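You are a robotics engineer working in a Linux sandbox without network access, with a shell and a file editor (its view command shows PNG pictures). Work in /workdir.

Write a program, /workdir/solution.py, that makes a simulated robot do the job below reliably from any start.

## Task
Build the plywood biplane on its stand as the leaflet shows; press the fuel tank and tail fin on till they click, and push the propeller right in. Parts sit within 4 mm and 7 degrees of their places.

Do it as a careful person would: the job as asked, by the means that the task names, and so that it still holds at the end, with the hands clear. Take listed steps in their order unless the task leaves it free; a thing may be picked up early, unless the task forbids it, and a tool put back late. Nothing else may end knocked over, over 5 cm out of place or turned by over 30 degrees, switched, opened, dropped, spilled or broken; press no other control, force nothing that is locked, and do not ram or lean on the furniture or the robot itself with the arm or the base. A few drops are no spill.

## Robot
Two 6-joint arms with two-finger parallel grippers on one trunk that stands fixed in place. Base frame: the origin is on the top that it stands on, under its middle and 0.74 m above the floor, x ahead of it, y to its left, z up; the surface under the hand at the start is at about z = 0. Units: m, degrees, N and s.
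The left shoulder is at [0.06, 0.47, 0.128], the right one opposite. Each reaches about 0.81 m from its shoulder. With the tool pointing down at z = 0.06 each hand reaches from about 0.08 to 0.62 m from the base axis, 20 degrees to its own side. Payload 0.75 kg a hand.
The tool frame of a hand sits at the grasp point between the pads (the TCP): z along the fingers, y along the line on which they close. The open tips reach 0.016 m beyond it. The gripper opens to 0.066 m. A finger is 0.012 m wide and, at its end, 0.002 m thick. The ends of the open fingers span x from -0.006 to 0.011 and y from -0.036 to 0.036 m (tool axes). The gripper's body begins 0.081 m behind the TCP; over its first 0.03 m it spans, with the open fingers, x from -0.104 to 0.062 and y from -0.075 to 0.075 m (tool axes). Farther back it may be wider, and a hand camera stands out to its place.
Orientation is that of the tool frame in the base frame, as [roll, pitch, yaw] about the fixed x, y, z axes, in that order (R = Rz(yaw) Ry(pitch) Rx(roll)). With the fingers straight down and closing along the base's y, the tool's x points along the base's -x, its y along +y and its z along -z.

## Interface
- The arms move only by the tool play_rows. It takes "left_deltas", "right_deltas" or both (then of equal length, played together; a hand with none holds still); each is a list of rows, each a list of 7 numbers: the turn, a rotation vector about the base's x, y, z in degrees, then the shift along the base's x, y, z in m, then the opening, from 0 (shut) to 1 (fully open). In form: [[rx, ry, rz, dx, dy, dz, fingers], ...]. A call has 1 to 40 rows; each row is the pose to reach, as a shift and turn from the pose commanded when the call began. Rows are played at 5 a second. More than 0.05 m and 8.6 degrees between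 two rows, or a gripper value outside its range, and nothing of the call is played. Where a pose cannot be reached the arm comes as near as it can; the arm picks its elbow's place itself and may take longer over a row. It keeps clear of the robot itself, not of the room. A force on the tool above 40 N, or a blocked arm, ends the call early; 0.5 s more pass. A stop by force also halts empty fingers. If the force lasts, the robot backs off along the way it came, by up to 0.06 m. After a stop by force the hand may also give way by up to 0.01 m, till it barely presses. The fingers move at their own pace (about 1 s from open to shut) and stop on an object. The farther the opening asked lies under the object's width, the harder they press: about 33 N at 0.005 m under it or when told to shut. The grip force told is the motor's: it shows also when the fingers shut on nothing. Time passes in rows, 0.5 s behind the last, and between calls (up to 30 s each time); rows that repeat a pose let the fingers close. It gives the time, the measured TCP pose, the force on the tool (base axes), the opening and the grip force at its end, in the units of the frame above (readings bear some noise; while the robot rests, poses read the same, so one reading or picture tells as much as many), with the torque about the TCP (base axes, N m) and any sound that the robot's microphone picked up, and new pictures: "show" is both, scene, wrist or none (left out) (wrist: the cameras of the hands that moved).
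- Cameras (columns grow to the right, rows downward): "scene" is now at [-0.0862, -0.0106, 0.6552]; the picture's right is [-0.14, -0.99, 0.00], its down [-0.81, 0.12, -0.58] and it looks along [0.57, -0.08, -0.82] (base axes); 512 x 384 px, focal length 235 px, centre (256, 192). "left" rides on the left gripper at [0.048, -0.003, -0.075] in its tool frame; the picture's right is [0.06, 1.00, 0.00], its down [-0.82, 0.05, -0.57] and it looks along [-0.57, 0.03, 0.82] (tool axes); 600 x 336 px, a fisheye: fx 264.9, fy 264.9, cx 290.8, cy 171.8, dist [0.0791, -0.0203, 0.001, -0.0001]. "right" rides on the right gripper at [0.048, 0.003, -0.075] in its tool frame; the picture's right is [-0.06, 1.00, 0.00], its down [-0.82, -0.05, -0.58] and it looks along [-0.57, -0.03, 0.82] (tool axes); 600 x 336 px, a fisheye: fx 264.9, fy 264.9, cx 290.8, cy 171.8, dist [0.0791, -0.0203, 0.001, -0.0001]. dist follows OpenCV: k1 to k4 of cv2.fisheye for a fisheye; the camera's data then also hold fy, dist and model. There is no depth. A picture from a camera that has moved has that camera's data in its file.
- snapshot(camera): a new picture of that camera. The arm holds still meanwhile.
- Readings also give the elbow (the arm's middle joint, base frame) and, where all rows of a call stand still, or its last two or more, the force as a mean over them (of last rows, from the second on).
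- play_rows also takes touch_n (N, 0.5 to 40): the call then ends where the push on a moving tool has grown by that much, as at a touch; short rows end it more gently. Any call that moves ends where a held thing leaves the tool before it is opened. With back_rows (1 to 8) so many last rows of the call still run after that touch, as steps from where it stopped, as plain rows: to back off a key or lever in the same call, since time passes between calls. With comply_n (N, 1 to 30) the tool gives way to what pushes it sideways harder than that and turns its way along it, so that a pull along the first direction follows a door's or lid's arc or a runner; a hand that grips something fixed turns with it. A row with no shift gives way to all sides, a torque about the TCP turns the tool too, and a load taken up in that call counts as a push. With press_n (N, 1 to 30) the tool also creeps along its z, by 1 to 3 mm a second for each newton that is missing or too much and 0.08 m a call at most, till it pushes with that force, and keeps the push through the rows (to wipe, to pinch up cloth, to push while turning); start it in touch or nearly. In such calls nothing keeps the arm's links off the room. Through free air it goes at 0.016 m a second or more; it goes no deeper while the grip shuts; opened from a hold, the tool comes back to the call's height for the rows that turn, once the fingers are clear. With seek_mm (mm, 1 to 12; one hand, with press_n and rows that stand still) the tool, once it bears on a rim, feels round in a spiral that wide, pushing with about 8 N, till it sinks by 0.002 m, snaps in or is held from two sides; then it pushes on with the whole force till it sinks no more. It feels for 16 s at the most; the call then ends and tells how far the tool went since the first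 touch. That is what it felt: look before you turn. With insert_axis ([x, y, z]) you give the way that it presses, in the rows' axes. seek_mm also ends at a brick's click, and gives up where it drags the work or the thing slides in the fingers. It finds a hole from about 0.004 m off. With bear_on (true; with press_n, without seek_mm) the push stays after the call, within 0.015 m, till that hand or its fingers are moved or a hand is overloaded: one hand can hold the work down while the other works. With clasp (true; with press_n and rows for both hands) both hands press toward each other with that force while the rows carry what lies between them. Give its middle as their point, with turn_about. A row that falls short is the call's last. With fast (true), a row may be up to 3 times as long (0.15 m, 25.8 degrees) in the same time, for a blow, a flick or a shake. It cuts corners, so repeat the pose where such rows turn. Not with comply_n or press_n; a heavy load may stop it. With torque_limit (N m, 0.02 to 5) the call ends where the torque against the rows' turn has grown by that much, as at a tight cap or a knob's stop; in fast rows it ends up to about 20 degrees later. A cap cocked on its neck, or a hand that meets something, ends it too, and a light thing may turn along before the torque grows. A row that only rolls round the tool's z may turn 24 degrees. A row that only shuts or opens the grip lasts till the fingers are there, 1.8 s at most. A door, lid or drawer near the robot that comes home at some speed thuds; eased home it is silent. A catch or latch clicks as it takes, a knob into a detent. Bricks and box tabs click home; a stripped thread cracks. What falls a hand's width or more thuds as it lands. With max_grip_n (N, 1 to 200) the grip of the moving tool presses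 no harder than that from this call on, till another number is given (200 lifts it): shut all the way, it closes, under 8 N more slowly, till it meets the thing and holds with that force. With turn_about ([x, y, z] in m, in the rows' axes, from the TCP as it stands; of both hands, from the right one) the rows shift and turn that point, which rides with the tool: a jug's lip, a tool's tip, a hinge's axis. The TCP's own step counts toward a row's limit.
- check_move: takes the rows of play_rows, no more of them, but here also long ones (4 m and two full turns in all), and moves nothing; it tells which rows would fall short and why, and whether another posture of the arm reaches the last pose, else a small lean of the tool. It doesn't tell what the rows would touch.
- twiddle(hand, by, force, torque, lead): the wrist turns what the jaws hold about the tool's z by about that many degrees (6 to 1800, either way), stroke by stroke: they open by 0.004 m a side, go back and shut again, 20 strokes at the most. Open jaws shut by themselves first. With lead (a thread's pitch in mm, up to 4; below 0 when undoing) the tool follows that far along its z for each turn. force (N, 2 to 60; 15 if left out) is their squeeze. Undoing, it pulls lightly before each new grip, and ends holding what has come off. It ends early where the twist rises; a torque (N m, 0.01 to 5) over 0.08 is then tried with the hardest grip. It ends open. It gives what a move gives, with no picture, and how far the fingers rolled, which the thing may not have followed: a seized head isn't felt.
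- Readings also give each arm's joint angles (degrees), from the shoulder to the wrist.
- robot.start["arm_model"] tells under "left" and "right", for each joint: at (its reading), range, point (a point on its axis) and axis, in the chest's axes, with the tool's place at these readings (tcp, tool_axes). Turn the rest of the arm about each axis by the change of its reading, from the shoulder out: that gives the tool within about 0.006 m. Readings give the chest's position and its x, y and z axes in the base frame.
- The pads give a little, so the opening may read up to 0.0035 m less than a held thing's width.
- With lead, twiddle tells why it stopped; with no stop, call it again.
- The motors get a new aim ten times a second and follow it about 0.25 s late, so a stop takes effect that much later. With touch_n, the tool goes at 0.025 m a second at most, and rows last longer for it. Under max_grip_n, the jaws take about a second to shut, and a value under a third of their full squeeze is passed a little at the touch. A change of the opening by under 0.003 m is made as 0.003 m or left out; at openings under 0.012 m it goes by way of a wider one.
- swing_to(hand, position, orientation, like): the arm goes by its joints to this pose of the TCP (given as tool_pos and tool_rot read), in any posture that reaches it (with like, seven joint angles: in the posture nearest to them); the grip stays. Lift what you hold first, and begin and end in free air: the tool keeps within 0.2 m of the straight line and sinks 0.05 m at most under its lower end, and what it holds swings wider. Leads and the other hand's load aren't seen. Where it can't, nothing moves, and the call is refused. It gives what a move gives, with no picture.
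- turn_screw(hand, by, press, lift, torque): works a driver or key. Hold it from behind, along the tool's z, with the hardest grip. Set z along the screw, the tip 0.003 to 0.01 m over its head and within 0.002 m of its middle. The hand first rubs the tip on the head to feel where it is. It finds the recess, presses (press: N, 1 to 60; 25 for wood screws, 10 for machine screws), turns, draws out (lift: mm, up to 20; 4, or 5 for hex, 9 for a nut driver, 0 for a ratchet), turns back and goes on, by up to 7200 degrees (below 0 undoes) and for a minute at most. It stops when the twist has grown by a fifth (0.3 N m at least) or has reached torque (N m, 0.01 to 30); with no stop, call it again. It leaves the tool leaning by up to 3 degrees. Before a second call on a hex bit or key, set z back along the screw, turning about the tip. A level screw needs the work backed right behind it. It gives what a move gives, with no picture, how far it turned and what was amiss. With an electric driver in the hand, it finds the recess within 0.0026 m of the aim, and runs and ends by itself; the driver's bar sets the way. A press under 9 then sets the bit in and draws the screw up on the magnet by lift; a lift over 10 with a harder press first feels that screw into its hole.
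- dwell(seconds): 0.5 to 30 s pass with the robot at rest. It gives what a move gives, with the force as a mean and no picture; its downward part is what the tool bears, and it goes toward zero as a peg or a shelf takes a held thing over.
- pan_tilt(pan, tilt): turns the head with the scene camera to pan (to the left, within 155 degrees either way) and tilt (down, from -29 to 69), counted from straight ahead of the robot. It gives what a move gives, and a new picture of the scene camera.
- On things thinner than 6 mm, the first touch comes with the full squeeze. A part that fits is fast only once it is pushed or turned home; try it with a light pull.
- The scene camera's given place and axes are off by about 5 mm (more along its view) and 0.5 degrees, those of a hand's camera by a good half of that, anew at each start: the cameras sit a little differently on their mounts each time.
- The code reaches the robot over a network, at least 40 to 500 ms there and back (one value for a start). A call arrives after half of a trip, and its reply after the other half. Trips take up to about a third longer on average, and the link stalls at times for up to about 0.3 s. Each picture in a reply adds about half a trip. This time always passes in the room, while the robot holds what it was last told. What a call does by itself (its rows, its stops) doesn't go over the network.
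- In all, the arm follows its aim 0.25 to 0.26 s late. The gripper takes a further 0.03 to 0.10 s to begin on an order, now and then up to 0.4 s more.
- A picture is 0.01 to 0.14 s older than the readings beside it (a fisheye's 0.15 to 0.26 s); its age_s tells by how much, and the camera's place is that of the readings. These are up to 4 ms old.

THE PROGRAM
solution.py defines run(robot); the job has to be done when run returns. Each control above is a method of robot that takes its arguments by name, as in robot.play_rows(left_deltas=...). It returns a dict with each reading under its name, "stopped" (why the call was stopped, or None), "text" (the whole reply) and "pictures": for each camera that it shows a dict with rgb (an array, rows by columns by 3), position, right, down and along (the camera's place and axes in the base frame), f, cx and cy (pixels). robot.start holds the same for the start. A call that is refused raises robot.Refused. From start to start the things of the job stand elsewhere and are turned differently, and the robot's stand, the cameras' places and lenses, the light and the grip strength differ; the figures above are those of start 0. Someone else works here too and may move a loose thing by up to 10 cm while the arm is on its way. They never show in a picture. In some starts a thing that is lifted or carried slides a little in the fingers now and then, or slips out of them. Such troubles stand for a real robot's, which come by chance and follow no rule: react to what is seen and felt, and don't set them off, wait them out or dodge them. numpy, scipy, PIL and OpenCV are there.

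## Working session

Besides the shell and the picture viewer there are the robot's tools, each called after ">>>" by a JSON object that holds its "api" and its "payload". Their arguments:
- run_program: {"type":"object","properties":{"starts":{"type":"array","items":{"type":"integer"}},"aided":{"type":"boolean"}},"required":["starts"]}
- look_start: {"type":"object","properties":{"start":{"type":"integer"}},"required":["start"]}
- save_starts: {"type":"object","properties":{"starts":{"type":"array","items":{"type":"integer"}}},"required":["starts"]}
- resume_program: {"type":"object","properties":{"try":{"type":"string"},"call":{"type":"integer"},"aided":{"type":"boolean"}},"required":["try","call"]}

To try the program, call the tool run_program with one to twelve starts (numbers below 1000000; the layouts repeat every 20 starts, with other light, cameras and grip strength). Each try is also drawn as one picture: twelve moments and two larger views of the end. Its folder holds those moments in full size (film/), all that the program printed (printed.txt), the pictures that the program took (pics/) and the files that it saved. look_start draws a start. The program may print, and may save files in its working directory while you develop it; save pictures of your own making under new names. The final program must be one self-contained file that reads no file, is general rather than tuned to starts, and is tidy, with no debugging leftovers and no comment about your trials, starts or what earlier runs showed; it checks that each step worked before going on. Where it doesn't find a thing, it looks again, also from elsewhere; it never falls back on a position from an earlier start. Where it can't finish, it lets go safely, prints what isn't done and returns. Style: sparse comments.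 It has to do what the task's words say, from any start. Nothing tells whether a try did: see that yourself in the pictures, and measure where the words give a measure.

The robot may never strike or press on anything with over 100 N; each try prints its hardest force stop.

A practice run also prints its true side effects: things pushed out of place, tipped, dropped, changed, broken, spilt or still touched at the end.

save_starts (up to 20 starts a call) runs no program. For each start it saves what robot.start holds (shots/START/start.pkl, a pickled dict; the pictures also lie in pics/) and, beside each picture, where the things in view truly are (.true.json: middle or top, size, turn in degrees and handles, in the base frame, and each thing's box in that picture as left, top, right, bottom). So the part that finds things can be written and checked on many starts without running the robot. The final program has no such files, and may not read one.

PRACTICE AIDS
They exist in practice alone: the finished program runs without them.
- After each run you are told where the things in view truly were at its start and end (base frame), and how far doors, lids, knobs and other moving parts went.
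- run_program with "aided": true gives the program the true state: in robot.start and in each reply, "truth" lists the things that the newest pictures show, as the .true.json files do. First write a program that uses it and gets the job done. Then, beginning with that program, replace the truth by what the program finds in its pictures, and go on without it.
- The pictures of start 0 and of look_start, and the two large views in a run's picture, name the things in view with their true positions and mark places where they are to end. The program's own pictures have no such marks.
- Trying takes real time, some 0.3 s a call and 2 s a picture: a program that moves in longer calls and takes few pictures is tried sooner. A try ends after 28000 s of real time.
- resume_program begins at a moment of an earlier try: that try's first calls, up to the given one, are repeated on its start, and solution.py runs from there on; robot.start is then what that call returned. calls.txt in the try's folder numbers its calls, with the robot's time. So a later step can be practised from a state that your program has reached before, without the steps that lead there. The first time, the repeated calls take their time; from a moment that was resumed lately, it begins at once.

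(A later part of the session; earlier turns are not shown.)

```bash
cd /workdir; ls; wc -l lib/* tmp/*.py; cat lib/kin.py; cat lib/geo.py
```

```text
lib
pics
runs
shots
solution.py
start0
tmp
      0 lib/__pycache__
     52 lib/edge.py
     49 lib/ex.py
    156 lib/geo.py
     49 lib/kin.py
      6 lib/parts0.py
     94 tmp/ba.py
     76 tmp/boot.py
     30 tmp/k.py
     12 tmp/lv.py
     14 tmp/mm.py
     46 tmp/models.py
     18 tmp/mont.py
     13 tmp/r1.py
     24 tmp/rectify.py
    639 total
import numpy as np
from scipy.spatial.transform import Rotation as Rot

SHOULDER = {'left': np.array([0.06, 0.47, 0.128]), 'right': np.array([0.06, -0.47, 0.128])}
MIRROR = {'left': np.array([-1, 1, 1, -1, 1, -1.]), 'right': np.ones(6)}
QMIN = np.radians([-175, -104, 2, -175, -105, -175])
QMAX = np.radians([175, 70, 178, 175, 126, 175])
ELBOW, FOREARM, HAND = np.array([0.05955, 0, 0.3]), 0.3, 0.1998

def rx(a): c, s = np.cos(a), np.sin(a); return np.array([[1, 0, 0], [0, c, -s], [0, s, c]])
def ry(a): c, s = np.cos(a), np.sin(a); return np.array([[c, 0, s], [0, 1, 0], [-s, 0, c]])
def rz(a): c, s = np.cos(a), np.sin(a); return np.array([[c, -s, 0], [s, c, 0], [0, 0, 1]])
def rpy(a): return Rot.from_euler('xyz', a, degrees=True).as_matrix()
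def logR(R): return Rot.from_matrix(R).as_rotvec()
def expR(w): return Rot.from_rotvec(w).as_matrix()
def pose(R=None, p=(0, 0, 0)):
    T = np.eye(4); T[:3, 3] = p
    if R is not None: T[:3, :3] = R
    return T
def inv(T): return pose(T[:3, :3].T, -T[:3, :3].T @ T[:3, 3])
def wrap(a): return (a + np.pi) % (2 * np.pi) - np.pi

def chain(h, q):
    s = SHOULDER[h]
    R0 = rz(q[0]); R1 = R0 @ ry(q[1]); e = s + R1 @ ELBOW
    R2 = R1 @ ry(q[2]); w = e + R2[:, 2] * FOREARM
    R3 = R2 @ rz(q[3]); R4 = R3 @ ry(q[4]); R5 = R4 @ rz(q[5])
    T = pose(R5, w + R5[:, 2] * HAND)
    return T, np.array([s, s, e, w, w, w]), np.array([R0[:, 2], R0[:, 1], R0[:, 1], R2[:, 2], R3[:, 1], R4[:, 2]])
def fk(h, q): return chain(h, q)[0]
def jac(h, q):
    T, p, a = chain(h, q)
    return np.vstack([np.cross(a, T[:3, 3] - p).T, a.T])
def ik(h, T, near=None):
    d = T[:3, 3] - T[:3, 2] * HAND - SHOULDER[h]
    q0 = np.arctan2(d[1], d[0]); r = np.hypot(d[0], d[1])
    L = np.linalg.norm(ELBOW); off = np.arctan2(ELBOW[0], ELBOW[2])
    c = (d @ d - L * L - FOREARM ** 2) / (2 * L * FOREARM)
    if abs(c) > 1: return None
    b = np.arccos(c)
    q1 = np.arctan2(r, d[2]) - np.arctan2(FOREARM * np.sin(b), L + FOREARM * np.cos(b)) - off
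    q2 = b + off
    M = (rz(q0) @ ry(q1 + q2)).T @ T[:3, :3]
    q4 = np.arccos(np.clip(M[2, 2], -1, 1)); q3 = np.arctan2(M[1, 2], M[0, 2]); q5 = np.arctan2(M[2, 1], -M[2, 0])
    a = np.array([q0, q1, q2, q3, q4, q5]); b = np.array([q0, q1, q2, wrap(q3 + np.pi), -q4, wrap(q5 + np.pi)])
    if near is not None and abs(b[3] - near[3]) + abs(b[4] - near[4]) < abs(a[3] - near[3]) + abs(a[4] - near[4]): return b
    return a
def read_q(r, h): return np.radians(np.delete(r[h + '_joint angles'], 2)) * MIRROR[h]
def read_T(r, h): return pose(rpy(r[h + '_tool_rot']), r[h + '_tool_pos'])
import numpy as np, cv2
from kin import *

AXES = {'x': [1, 2, 0], 'y': [0, 2, 1], 'z': [0, 1, 2]}
MATS = ['mat', 'edge', 'ply', 'grey', 'green', 'yellow', 'red', 'white', 'blue', 'tyre', 'brass', 'dark', 'finger']


class Prism:
    """An outline with holes (mm), drawn out along an axis from lo to hi."""

    def __init__(self, axis, lo, hi, rings, cap, side='edge', quiet=False):
        self.ix, self.lo, self.hi, self.quiet = AXES[axis], lo / 1e3, hi / 1e3, quiet
        self.cap, self.side = MATS.index(cap), MATS.index(side)
        self.rings = []
        for k, ring in enumerate(rings):
            p = np.array(ring, float) / 1e3
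            area = np.sum(p[:, 0] * np.roll(p[:, 1], -1) - p[:, 1] * np.roll(p[:, 0], -1))
            self.rings.append(p if (area > 0) == (k == 0) else p[::-1])
        self.a = np.vstack(self.rings)
        self.e = np.vstack([np.roll(p, -1, 0) - p for p in self.rings])
        self.n = self.e[:, ::-1] * [1, -1] / np.linalg.norm(self.e, axis=1)[:, None]
        self.box = np.array([[*self.a.min(0), self.lo], [*self.a.max(0), self.hi]])
        self.back = np.argsort(self.ix)

    def inside(self, p):
        a, e = self.a, self.e
        y = p[:, 1:2] - a[:, 1]
        span = (y >= 0) != (y >= e[:, 1])
        return (span & (p[:, :1] < a[:, 0] + y * e[:, 0] / np.where(e[:, 1] == 0, 1, e[:, 1]))).sum(1) % 2 == 1

    def hit(self, o, d):
        """Rays from o along d: the ones that hit, their distance and the face (-1 is a cap)."""
        o, d = o[self.ix], d[:, self.ix] + 1e-12
        t0, t1 = (self.box[0] - o) / d, (self.box[1] - o) / d
        near, far = np.minimum(t0, t1), np.maximum(t0, t1)
        k = np.flatnonzero((near.max(1) <= far.min(1)) & (far.min(1) > 0))
        if not len(k):
            return k, k, k
        d, near, far = d[k], near[k, 2], far[k, 2]
        w = self.a - o[:2]
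        den = d[:, :1] * self.e[:, 1] - d[:, 1:2] * self.e[:, 0] + 1e-18
        t = (w[:, 0] * self.e[:, 1] - w[:, 1] * self.e[:, 0]) / den
        u = (w[:, 0] * d[:, 1:2] - w[:, 1] * d[:, :1]) / den
        t = np.where((den < 0) & (u >= 0) & (u <= 1) & (t > np.maximum(near, 0)[:, None]) & (t < far[:, None]), t, np.inf)
        face, t = t.argmin(1), t.min(1)
        cap = (near > 0) & self.inside(o[:2] + d[:, :2] * near[:, None])
        face[cap], t[cap] = -1, near[cap]
        return k, t, face

    def distance(self, p):
        p = p[:, self.ix]
        w = p[:, None, :2] - self.a
        u = np.clip((w * self.e).sum(2) / (self.e ** 2).sum(1), 0, 1)
        flat = np.linalg.norm(w - u[..., None] * self.e, axis=2).min(1) * np.where(self.inside(p), -1, 1)
        along = np.maximum(self.lo - p[:, 2], p[:, 2] - self.hi)
        return np.hypot(np.maximum(flat, 0), np.maximum(along, 0)) + np.minimum(np.maximum(flat, along), 0)

    def edges(self):
        """Rows of: start, end, the normals of the two faces that meet there."""
        out, up, k = [], np.array([0, 0, 1.]), 0
        for ring in self.rings:
            n = np.c_[self.n[k:k + len(ring)], np.zeros(len(ring))]
            k += len(ring)
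            for i, p in enumerate(ring):
                q = ring[(i + 1) % len(ring)]
                out.append([[*p, self.lo], [*q, self.lo], n[i], -up])
                out.append([[*p, self.hi], [*q, self.hi], n[i], up])
                out.append([[*p, self.lo], [*p, self.hi], n[i], n[i - 1]])
        return np.array(out)[:, :, self.back]


class Shape:
    def __init__(self, prisms, step=1.5):
        self.prisms = prisms
        self.lines = np.vstack([p.edges() for p in prisms if not p.quiet])
        length = np.linalg.norm(self.lines[:, 1] - self.lines[:, 0], axis=1)
        count = np.maximum(np.round(length * 1e3 / step), 1).astype(int)
        self.line = np.repeat(np.arange(len(count)), count)
        self.u = np.concatenate([(np.arange(c) + .5) / c for c in count])
        a, b, self.n1, self.n2 = self.lines[self.line].transpose(1, 0, 2)
        self.p = a + (b - a) * self.u[:, None]
        self.t = (b - a) / length[self.line, None]
        self.gap = (length / count)[self.line]
        self.crease = (self.n1 * self.n2).sum(1) < .75
        corners = np.vstack([p.box[:, p.back] for p in prisms])
        self.lo, self.hi = corners.min(0), corners.max(0)
        self.mid, self.radius = (self.lo + self.hi) / 2, np.linalg.norm(self.hi - self.lo) / 2


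def apply(T, p):
    return p @ T[:3, :3].T + T[:3, 3]


def cast(things, o, d):
    """First hits of rays on (shape, pose) pairs or the table: distance, thing, face number, material, normal."""
    t = np.where(d[:, 2] < -1e-3, -o[2] / np.minimum(d[:, 2], -1e-3), 9.)
    who, face, mat = np.full(len(d), -1), np.zeros(len(d), int), np.zeros(len(d), int)
    normal = np.tile([0, 0, 1.], (len(d), 1))
    for i, (shape, T) in enumerate(things):
        c = apply(T, shape.mid) - o
        s = np.flatnonzero(c @ c - np.maximum(d @ c, 0) ** 2 < shape.radius ** 2)
        if not len(s):
            continue
        lo, ld = (o - T[:3, 3]) @ T[:3, :3], d[s] @ T[:3, :3]
        for j, p in enumerate(shape.prisms):
            k, tk, f = p.hit(lo, ld)
            m = tk < t[s[k]]
            if m.any():
                k, f = k[m], f[m]
                n = np.c_[p.n[f], np.zeros(len(f))]
                n[f < 0] = np.outer(-np.sign(ld[k[f < 0], p.ix[2]]), [0, 0, 1])
                k = s[k]
                t[k], who[k], face[k] = tk[m], i, (i + 1) * 10000 + j * 100 + f + 1
                mat[k], normal[k] = np.where(f < 0, p.cap, p.side), n[:, p.back] @ T[:3, :3].T
    return t, who, face, mat, normal


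class Picture:
    def __init__(self, data):
        self.rgb = np.asarray(data['rgb'])
        self.f, self.c = data['f'], np.array([data['cx'], data['cy']]) - PIXEL_SHIFT
        self.k = data.get('dist')
        U, _, V = np.linalg.svd(np.array([data['right'], data['down'], data['along']], float).T)
        self.T = pose(U @ V, data['position'])
        self.h, self.w = self.rgb.shape[:2]
        self.smooth = cv2.GaussianBlur(self.rgb.astype(np.float32), (0, 0), .7)
        if self.k is not None:
            self.angles = np.linspace(0, 1.7, 400)
            self.radii = self.bend(self.angles)

    def bend(self, a):
        s = a * a
        return a * (1 + s * (self.k[0] + s * (self.k[1] + s * (self.k[2] + s * self.k[3]))))

    def project(self, p):
        if self.k is None:
            return p[..., :2] / np.maximum(p[..., 2:], 1e-3) * self.f + self.c
        r = np.hypot(p[..., 0], p[..., 1]) + 1e-12
        return p[..., :2] * (self.f * self.bend(np.minimum(np.arctan2(r, p[..., 2]), 1.7)) / r)[..., None] + self.c

    def rays(self, uv):
        v = (uv - self.c) / self.f
        r = np.linalg.norm(v, axis=-1) + 1e-12
        a = np.arctan(r) if self.k is None else np.interp(r, self.radii, self.angles)
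        return np.concatenate([v * (np.sin(a) / r)[..., None], np.cos(a)[..., None]], -1)

    def within(self, uv, rim=3):
        ok = (uv[..., 0] > rim) & (uv[..., 0] < self.w - 1 - rim) & (uv[..., 1] > rim) & (uv[..., 1] < self.h - 1 - rim)
        return ok if self.k is None else ok & (np.linalg.norm(uv - self.c, axis=-1) < 285)

    def sample(self, uv, image=None):
        flat = uv.reshape(len(uv), -1, 2).astype(np.float32)
        out = cv2.remap(self.smooth if image is None else image, flat[..., 0], flat[..., 1], cv2.INTER_LINEAR, borderMode=cv2.BORDER_REPLICATE)
        return out.reshape(*uv.shape[:-1], -1)

PIXEL_SHIFT = 0.5wc: lib/__pycache__: Is a directory
```

```bash
cd /workdir; cat lib/edge.py lib/parts0.py tmp/models.py; cat tmp/P1.json; cat lib/ex.py
```

```text
from geo import *

def outline(pic, cam, things, wanted, spacing=4.):
    """Points on the edges that the camera should see, with what lies on either side."""
    o, back, rows = cam[:3, 3], inv(cam), []
    for i in wanted:
        s, T = things[i]
        v = (o - T[:3, 3]) @ T[:3, :3] - s.p
        f1, f2 = (v * s.n1).sum(1) > 0, (v * s.n2).sum(1) > 0
        k = np.flatnonzero((f1 != f2) | (f1 & s.crease))
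        M = back @ T
        p = apply(M, s.p[k])
        uv = pic.project(p)
        t = (pic.project(p + 1e-4 * s.t[k] @ M[:3, :3].T) - uv) * 1e4
        scale = np.linalg.norm(t, axis=1) + 1e-9
        run = np.cumsum(scale * s.gap[k]) / spacing
        m = pic.within(uv, 4) & (p[:, 2] > .005) & (np.floor(run) > np.floor(np.r_[0, run[:-1]])) & (scale * np.linalg.norm(p, axis=1) > .25 * pic.f)
        rows.append((np.full(m.sum(), i), k[m], uv[m], (t / scale[:, None])[m], np.linalg.norm(p[m], axis=1), s.p[k[m]], s.line[k[m]]))
    who, k, uv, t, depth, p, line = (np.concatenate(c) for c in zip(*rows))
    n = t[:, ::-1] * [1, -1]
    probes = uv[:, None] + n[:, None] * np.array([-2.6, -.15, .15, 2.6])[:, None]
    far, owner, face, mat, normal = (a.reshape(len(uv), 4, *a.shape[1:]) for a in cast(things, o, pic.rays(probes).reshape(-1, 3) @ cam[:3, :3].T))
    m = (far[:, 1:3].min(1) > depth - .0008) & (owner[:, 1:3] == who[:, None]).any(1) & (face[:, 1] != face[:, 2])
    m &= (mat[:, 1] != mat[:, 2]) | ((normal[:, 1] * normal[:, 2]).sum(1) < .8)
    m &= (mat != MATS.index('finger')).all(1)
    same = lambda a, b: (mat[:, a] == mat[:, b]) & ((normal[:, a] * normal[:, b]).sum(1) > .7)
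    out = dict(who=who, k=k, p=p, line=line + who * 10000, uv=uv, n=n, t=t, depth=depth, mat=mat[:, [0, 3]], normal=normal[:, [0, 3]], clean=same(0, 1) & same(2, 3), own=owner[:, [0, 3]])
    return {key: a[m] for key, a in out.items()}

def pick(e, m):
    return {key: a[m] for key, a in e.items()}

def profile(pic, e, reach):
    s = np.arange(-reach - 1, reach + 1.01, .5)
    uv = e['uv'][:, None, None] + e['n'][:, None, None] * s[:, None, None] + e['t'][:, None, None] * np.array([-1.2, 0, 1.2])[:, None]
    c = pic.sample(uv).mean(2)
    return s[2:-2], c[:, 4:] - c[:, :-4], (c[:, 4:] + c[:, :-4]) / 2

def peaks(s, g, weight=None):
    inner = g[:, 1:-1]
    top = (inner >= g[:, :-2]) & (inner > g[:, 2:])
    score = np.where(top, inner if weight is None else weight[:, 1:-1], 0)
    j = score.argmax(1) + 1
    r = np.arange(len(g))
    a, b, c = g[r, j - 1], g[r, j], g[r, j + 1]
    return s[j] + .25 * np.clip((a - c) / np.minimum(a - 2 * b + c, -1e-6), -1, 1), np.where(score.max(1) > 0, b, 0)

def slope(pic, cam, X, n):
    """How each point's place across its edge changes as it moves in the base frame."""
    p = apply(inv(cam), X)
    uv = pic.project(p)
    return uv, np.stack([((pic.project(p + 1e-5 * a) - uv) * n).sum(1) * 1e5 for a in cam[:3, :3]], 1)
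from geo import *
def rect(w,h,cx=0,cy=0): return [(cx-w/2,cy-h/2),(cx+w/2,cy-h/2),(cx+w/2,cy+h/2),(cx-w/2,cy+h/2)]
def rrect(w,h,r,n=3,cx=0,cy=0):
    return [(cx+sx*(w/2-r)+r*np.cos(a),cy+sy*(h/2-r)+r*np.sin(a)) for k,(sx,sy) in enumerate([(1,1),(-1,1),(-1,-1),(1,-1)]) for a in (k+np.arange(n+1)/n)*np.pi/2]
def disc(r,n,cx=0,cy=0,ph=0): return [(cx+r*np.cos(a),cy+r*np.sin(a)) for a in (np.arange(n)+ph)*2*np.pi/n]
def mirror(h): return list(h)+[(-x,y) for x,y in h[::-1] if x!=0]
import sys; sys.path.insert(0,'/workdir/lib')
from parts0 import *
import json, os
P0=dict(
 st_h=16,st_r=12,st_sy=-26.5,st_sl=23,st_sw=6.4,st_py0=64,st_py1=88,st_py2=70,st_py3=82,st_t=6,st_top=82,st_w=124,st_l=184,
 wb_h=16,wb_r=8,fb_h=16,fb_r=8,
 lw_r=18,lw_cl=20,lw_cw=6.4,lw_cy=0,lw_sx=78,lw_sl=26,lw_sw=6.4,lw_sy=0,lw_c=42,lw_s=204,
 uw_r=20,uw_cl=20,uw_cw=6.4,uw_cy=0,uw_sx=78,uw_sl=26,uw_sw=6.4,uw_sy=0,uw_c=48,uw_s=240,
 tp_x0=9,tp_x1=40,tp_y1=-1,tp_y2=7,tp_x3=40,tp_sl=16,tp_sw=6.4,tp_sy=0,
 uc_t=6,uc_bw=23,uc_bh=12,uc_sw=34,uc_z1=23,uc_z2=35,uc_x2=37,uc_x3=12,uc_pz0=47,uc_pz1=53,uc_pw=30,uc_pl=36,uc_pr=4,uc_tl=19,uc_tt=6,uc_top=71,uc_ch=1.2,uc_wz=29,uc_wr=15,uc_w0=37,uc_w1=44,uc_hr=5,uc_hz=32,uc_hx=15,uc_hz2=43,
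 f_t=18.6,f_y0=-83.5,f_z0=27,f_y1=-74,f_z1=32,f_y2=-4.7,f_y3=-1,f_z3=24,f_y4=14.6,f_y5=18.8,f_z5=31.2,f_y6=49,f_z6=24,f_y7=83.5,f_z8=15,f_y9=57.4,f_y10=-1,f_y11=-62,f_y12=-74,f_z12=2.2,f_z13=9.6,
 f_pt=6,f_p0=-48,f_p1=-42,f_pz=52,f_p2=-37,f_p3=-18.5,f_top=70,f_p4=-13,f_p5=-8,f_t0=56,f_t1=72,f_tz=42,f_ch=1.2,
 s_t=6,s_tw=12.5,s_top=64,s_sh=58,s_w=18,s_z1=49,s_wx=5.5,s_wz=31,s_fx=18,s_fz=12,s_hx=10.5,s_hz=50,s_hz2=36,s_lx=10.5,s_lz=26,
 p_y0=-11.5,p_y1=-5.5,p_hr=10,p_x1=22,p_z1=8,p_z0=5.5,p_x2=38,p_z2=5,p_x3=42,p_sr=2.5,p_se=17.5,p_nr=7,p_ne=-14,
 n_w=16,n_y0=-15.5,n_y1=12.5,n_h=13,n_r=3,n_t=6,n_a=-14,n_b=0.5,n_bz=41,n_c=9.5,n_cz=43,n_d=15.5,n_dz=35,n_e=12.5,n_sl=16,n_sw=6,n_sy=-1.5,
 k_w=20,k_l=36,k_h=13,k_r=6,k_sl=20,k_sw=6.4,k_sy=0,
)
if os.path.exists('/workdir/tmp/P.json'): P0.update({k:v for k,v in json.load(open('/workdir/tmp/P.json')).items() if k in P0})
def models(P):
    g=type('P',(),P); M={}
    M['biplane stand']=[Prism('z',0,g.st_h,[rrect(g.st_w,g.st_l,g.st_r),rect(g.st_sl,g.st_sw,0,g.st_sy)],'green'),
        Prism('x',-g.st_t/2,g.st_t/2,[[(g.st_py0,g.st_h),(g.st_py1,g.st_h),(g.st_py3,g.st_top),(g.st_py2,g.st_top)]],'green')]
    M['wing parts board']=[Prism('z',0,g.wb_h,[rrect(260,200,g.wb_r)],'grey')]
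    M['fuselage parts board']=[Prism('z',0,g.fb_h,[rrect(250,190,g.fb_r)],'grey')]
    M['lower wing']=[Prism('z',0,6,[rrect(g.lw_s,g.lw_c,g.lw_r),rect(g.lw_cw,g.lw_cl,0,g.lw_cy),rect(g.lw_sw,g.lw_sl,g.lw_sx,g.lw_sy),rect(g.lw_sw,g.lw_sl,-g.lw_sx,g.lw_sy)],'yellow')]
    M['upper wing']=[Prism('z',0,6,[rrect(g.uw_s,g.uw_c,g.uw_r),rect(g.uw_cw,g.uw_cl,0,g.uw_cy),rect(g.uw_sw,g.uw_sl,g.uw_sx,g.uw_sy),rect(g.uw_sw,g.uw_sl,-g.uw_sx,g.uw_sy)],'red')]
    M['tailplane']=[Prism('z',0,6,[mirror([(g.tp_x0,-17),(g.tp_x1,g.tp_y1),(44,g.tp_y2),(g.tp_x3,17)]),rect(g.tp_sw,g.tp_sl,0,g.tp_sy)],'yellow')]
    def tab(a,b,z,c): return [(a,z-c),(a+c,z),(b-c,z),(b,z-c)]
    M['undercarriage']=[Prism('y',-g.uc_t/2,g.uc_t/2,[mirror([(g.uc_bw/2,0),(g.uc_bw/2,g.uc_bh),(g.uc_sw/2,g.uc_bh),(g.uc_sw/2,g.uc_z1),(g.uc_w0,g.uc_z1),(g.uc_w0,g.uc_z2),(g.uc_x3,g.uc_pz0)]),[(-g.uc_hx,g.uc_hz),(g.uc_hx,g.uc_hz),(0,g.uc_hz2)]],'ply'),
        Prism('z',g.uc_pz0,g.uc_pz1,[rrect(g.uc_pw,g.uc_pl,g.uc_pr)],'ply'),
        Prism('x',-g.uc_tt/2,g.uc_tt/2,[[(-g.uc_tl/2,g.uc_pz1)]+tab(-g.uc_tl/2,g.uc_tl/2,g.uc_top,g.uc_ch)+[(g.uc_tl/2,g.uc_pz1)]],'ply'),
        Prism('x',g.uc_w0,g.uc_w1,[disc(g.uc_wr,20,0,g.uc_wz)],'tyre','tyre'),Prism('x',-g.uc_w1,-g.uc_w0,[disc(g.uc_wr,20,0,g.uc_wz)],'tyre','tyre'),
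        Prism('x',g.uc_w1,46,[disc(g.uc_hr,12,0,g.uc_wz)],'red',quiet=True),Prism('x',-46,-g.uc_w1,[disc(g.uc_hr,12,0,g.uc_wz)],'red',quiet=True)]
    M['fuselage']=[Prism('x',-g.f_t/2,g.f_t/2,[[(g.f_y0,g.f_z0),(g.f_y1,g.f_z1),(g.f_y2,g.f_z1),(g.f_y3,g.f_z3),(g.f_y4,g.f_z3),(g.f_y5,g.f_z5),(g.f_y6,g.f_z6),(g.f_y7,g.f_z6),(g.f_y7,g.f_z8),(g.f_y9,g.f_z8),(g.f_y10,0),(g.f_y11,0),(g.f_y12,g.f_z12),(g.f_y0,g.f_z13)]],'red'),
        Prism('x',-g.f_pt/2,g.f_pt/2,[[(g.f_p0,g.f_z1),(g.f_p1,g.f_pz),(g.f_p2,g.f_pz)]+tab(g.f_p2,g.f_p3,g.f_top,g.f_ch)+[(g.f_p3,g.f_pz),(g.f_p4,g.f_pz),(g.f_p5,g.f_z1)]],'ply'),
        Prism('x',-g.f_pt/2,g.f_pt/2,[[(g.f_t0,g.f_z6)]+tab(g.f_t0,g.f_t1,g.f_tz,g.f_ch)+[(g.f_t1,g.f_z6)]],'ply')]
    M['wing strut']=[Prism('x',-g.s_t/2,g.s_t/2,[mirror([(12.5,0),(12.5,6),(g.s_fx,6),(g.s_fx,g.s_fz),(g.s_wx,g.s_wz),(g.s_w,g.s_z1),(g.s_w,g.s_sh),(g.s_tw,g.s_sh),(g.s_tw,g.s_top-1),(g.s_tw-1,g.s_top)]),
        [(-g.s_hx,g.s_hz),(g.s_hx,g.s_hz),(0,g.s_hz2)],[(-g.s_lx,g.s_fz),(g.s_lx,g.s_fz),(0,g.s_lz)]],'ply')]
    half=[(g.p_hr*np.sin(a),-g.p_hr*np.cos(a)) for a in np.radians([0,30])]+[(8.3,-g.p_z0),(g.p_x1,-g.p_z1),(g.p_x2,-g.p_z2)]
    half=half+[(g.p_x3,0)]+[(x,-z) for x,z in half[::-1]]
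    M['propeller']=[Prism('y',g.p_y0,g.p_y1,[[(x,z+10) for x,z in mirror(half)]],'edge'),
        Prism('y',g.p_y1,g.p_se,[disc(g.p_sr,12,0,10)],'brass','brass'),Prism('y',g.p_ne,g.p_y0,[disc(g.p_nr,12,0,10)],'red','red',quiet=True),Prism('y',-17.5,g.p_ne,[disc(5,12,0,10)],'red','red',quiet=True)]
    M['tail fin']=[Prism('z',0,g.n_h,[rrect(g.n_w,g.n_y1-g.n_y0,g.n_r,2,0,(g.n_y0+g.n_y1)/2),rect(g.n_sw,g.n_sl,0,g.n_sy)],'white','white'),
        Prism('x',-g.n_t/2,g.n_t/2,[[(g.n_a,g.n_h),(g.n_b,g.n_bz),(g.n_c,g.n_cz),(g.n_d,g.n_dz),(g.n_e,g.n_h)]],'white','white')]
    M['fuel tank']=[Prism('z',0,g.k_h,[rrect(g.k_w,g.k_l,g.k_r),rect(g.k_sw,g.k_sl,0,g.k_sy)],'blue','blue')]
    return M
{"st_h": 18.15018432005789, "st_r": 14.440996329604605, "st_sy": -26.02664337805507, "st_sl": 23.878904630805508, "st_sw": 5.7279812533629455, "st_py0": 60.24357418661309, "st_py1": 81.98641015247638, "st_py2": 65.12139341994894, "st_py3": 77.10207346074266, "st_t": 11.808586081248563, "st_top": 80.37673151396058, "st_w": 124.45551243911524, "st_l": 184.41171827244906, "wb_h": 15.536784059524106, "wb_r": 6.652719449175487, "fb_h": 15.64679289231173, "fb_r": 6.420531242107286, "lw_r": 17.271233471859833, "lw_cl": 19.72914977383768, "lw_cw": 5.841713294730681, "lw_cy": -0.006011435864479961, "lw_sx": 77.95184685190938, "lw_sl": 25.586376905994168, "lw_sw": 5.724803568548429, "lw_sy": 0.028948035653145854, "lw_c": 42.29285642220254, "lw_s": 204.16242356358475, "uw_r": 20.77615097210496, "uw_cl": 19.610618013016197, "uw_cw": 5.844726003230886, "uw_cy": 0.02251433893929679, "uw_sx": 78.01036711838931, "uw_sl": 25.975435929284956, "uw_sw": 6.222994703292418, "uw_sy": 0.02684330573171665, "uw_c": 48.04535839247197, "uw_s": 240.73939575146045, "tp_x0": 9.36961575339639, "tp_x1": 40.19920805285904, "tp_y1":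 -1.0873373206699695, "tp_y2": 7.186837378533426, "tp_x3": 40.09568264940919, "tp_sl": 16.025986421071813, "tp_sw": 5.784214600234238, "tp_sy": -0.07731523247083892, "uc_t": 6.032328895026484, "uc_bw": 24.06722695046008, "uc_bh": 11.62575900254567, "uc_sw": 34.04950656272356, "uc_z1": 22.524997147824887, "uc_z2": 32.59228894046646, "uc_x2": 37.0, "uc_x3": 13.418034151122, "uc_pz0": 45.73113387396147, "uc_pz1": 51.48791490679115, "uc_pw": 30.273445974662103, "uc_pl": 36.29092453344101, "uc_pr": 3.365630848839241, "uc_tl": 20.01094610302168, "uc_tt": 5.8827775395965975, "uc_top": 70.55740039780103, "uc_ch": 1.2490186679260324, "uc_wz": 27.60245421595967, "uc_wr": 14.869046000888817, "uc_w0": 37.9615600768469, "uc_w1": 43.96851231472733, "uc_hr": 5.0, "uc_hz": 30.683034227776808, "uc_hx": 15.357093887156177, "uc_hz2": 39.96190471978382, "f_t": 18.498829832672815, "f_y0": -83.66280380553711, "f_z0": 28.617101229676397, "f_y1": -72.75797746327532, "f_z1": 34.53777472121648, "f_y2": -2.834624687010797, "f_y3": 1.0820052600364845, "f_z3": 25.57857456374999, "f_y4": 17.111683431538598, "f_y5": 21.06768962903318, "f_z5": 32.59627482092942, "f_y6": 49.26224965633372, "f_z6": 25.592685560365577, "f_y7": 83.01910871727908, "f_z8": 15.839960293418123, "f_y9": 58.05561718485185, "f_y10": 1.62413917296269, "f_y11": -61.587730233777364, "f_y12": -74.79584189536175, "f_z12": 1.9645523502605209, "f_z13": 9.717519914247367, "f_pt": 5.961208534596743, "f_p0": -50.47944460805352, "f_p1": -44.90893746799893, "f_pz": 51.73088082264571, "f_p2": -38.91105592775905, "f_p3": -18.84317671316074, "f_top": 69.83718207871797, "f_p4": -12.82562125495376, "f_p5": -7.170160428711991, "f_t0": 60.036803624621854, "f_t1": 76.06763882961299, "f_tz": 43.58757531869084, "f_ch": 1.2463946586282617, "s_t": 5.944421946560511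, "s_tw": 12.944935927658928, "s_top": 63.42679814788176, "s_sh": 57.44950078517444, "s_w": 17.977538181111182, "s_z1": 47.18390082507874, "s_wx": 6.032114745095682, "s_wz": 31.533879517103227, "s_fx": 20.448222961843587, "s_fz": 12.311530079917988, "s_hx": 9.89692034033961, "s_hz": 51.36828598077213, "s_hz2": 36.58517923369393, "s_lx": 9.449240387848393, "s_lz": 26.549080380796962, "p_y0": -11.52479595253406, "p_y1": -5.461408282892091, "p_hr": 9.970105994593839, "p_x1": 22.052128777492715, "p_z1": 7.889766005417218, "p_z0": 6.070968957092503, "p_x2": 37.84174646081961, "p_z2": 4.912862721231183, "p_x3": 41.90847976506811, "p_sr": 2.955693266647233, "p_se": 16.413642874855903, "p_nr": 7.0, "p_ne": -14.0, "n_w": 16.268565005030663, "n_y0": -15.250842739170057, "n_y1": 12.966976334142826, "n_h": 12.880938683783336, "n_r": 3.2213356949920913, "n_t": 6.269623220843429, "n_a": -13.968021770799409, "n_b": 1.829608010778389, "n_bz": 40.94369413140062, "n_c": 11.002218446045196, "n_cz": 42.83700785474672, "n_d": 15.93498173441206, "n_dz": 35.79294146146503, "n_e": 12.753104541124909, "n_sl": 16.000165077280514, "n_sw": 6.261299311512634, "n_sy": -1.5005419002132656, "k_w": 20.276271786522447, "k_l": 36.23997693951843, "k_h": 12.723552810484113, "k_r": 6.578852894322811, "k_sl": 19.822291873388252, "k_sw": 5.895907753674626, "k_sy": 0.027736941814909374}from kin import *
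import pickle
np.set_printoptions(precision=3,suppress=True,linewidth=170)
DOWN=rpy([180,0,180])
class Ex:
    def __init__(s,robot):
        s.r=robot; s.last=robot.start; s.log=[]; s.grip={}; s.C={}
        for h in('left','right'):
            s.C[h]=read_T(s.last,h); s.grip[h]=s.last[h+'_width']/.066 if s.last[h+'_finger_force']<3 else 0
        s.truth={}
        s.note(s.last)
    def note(s,r):
        s.last=r
        if r.get('truth'):
            s.truth={}
            for t in r['truth']: s.truth.setdefault(t['name'],[]).append(t)
    def ok(s,h,T):
        q=ik(h,T)
        return q is not None and (q>QMIN+.03).all() and (q<QMAX-.03).all() and q[2]>np.radians(18)
    def play(s,h,Ts,show='none',**kw):
        while Ts:
            part,Ts=Ts[:40],Ts[40:]
            C=s.C[h]
            rows=[[float(x) for x in (*np.degrees(logR(N[:3,:3]@C[:3,:3].T)),*(N[:3,3]-C[:3,3]),min(1,s.grip[h]))] for N in part]
            r=s.r.play_rows(**{h+'_deltas':rows},show=show if not Ts else 'none',**kw); s.note(r); s.C[h]=part[-1]
            if r['stopped']:
                print('STOP',r['stopped']); s.C[h]=read_T(r,h); break
        if show!='none': s.log.append(r)
        return r
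    def line(s,h,T,show='none',step=.03,hold=1,**kw):
        C=s.C[h]; w=logR(T[:3,:3]@C[:3,:3].T); d=T[:3,3]-C[:3,3]
        n=int(max(np.linalg.norm(d)/step,np.degrees(np.linalg.norm(w))/7))+1
        return s.play(h,[pose(expR(w*k/n)@C[:3,:3],C[:3,3]+d*k/n) for k in list(range(1,n+1))+[n]*hold],show,**kw)
    def joint(s,h,T,show='none',lift=0.0):
        q0=ik(h,s.C[h],read_q(s.last,h)); q1=ik(h,T)
        fine=[fk(h,q0+(q1-q0)*u) for u in np.linspace(0,1,400)]
        z0,z1=s.C[h][2,3],T[2,3]
        for u,F in zip(np.linspace(0,1,400),fine):
            F[2,3]=max(F[2,3],z0+(z1-z0)*u+lift*min(1,4*np.sin(np.pi*u)))
        out=[];P=s.C[h]
        for F in fine:
            if np.linalg.norm(F[:3,3]-P[:3,3])>.04 or np.degrees(np.linalg.norm(logR(F[:3,:3]@P[:3,:3].T)))>7.2: out.append(F);P=F
        return s.play(h,out+[T,T],show)
    def view(s,target,az,tilt,d,th=20):
        # camera sits on the side az (deg) of target; tool leans by tilt
        R=rz(np.radians(az+180))@ry(-np.radians(tilt))@DOWN
        u=np.array([-np.sin(np.radians(th)),0,np.cos(np.radians(th))])
        return pose(R,np.array(target)-R@(np.array([.048,0,-.075])+d*u))
    def save(s,n='log.pkl'): pickle.dump(s.log,open(n,'wb'))
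```

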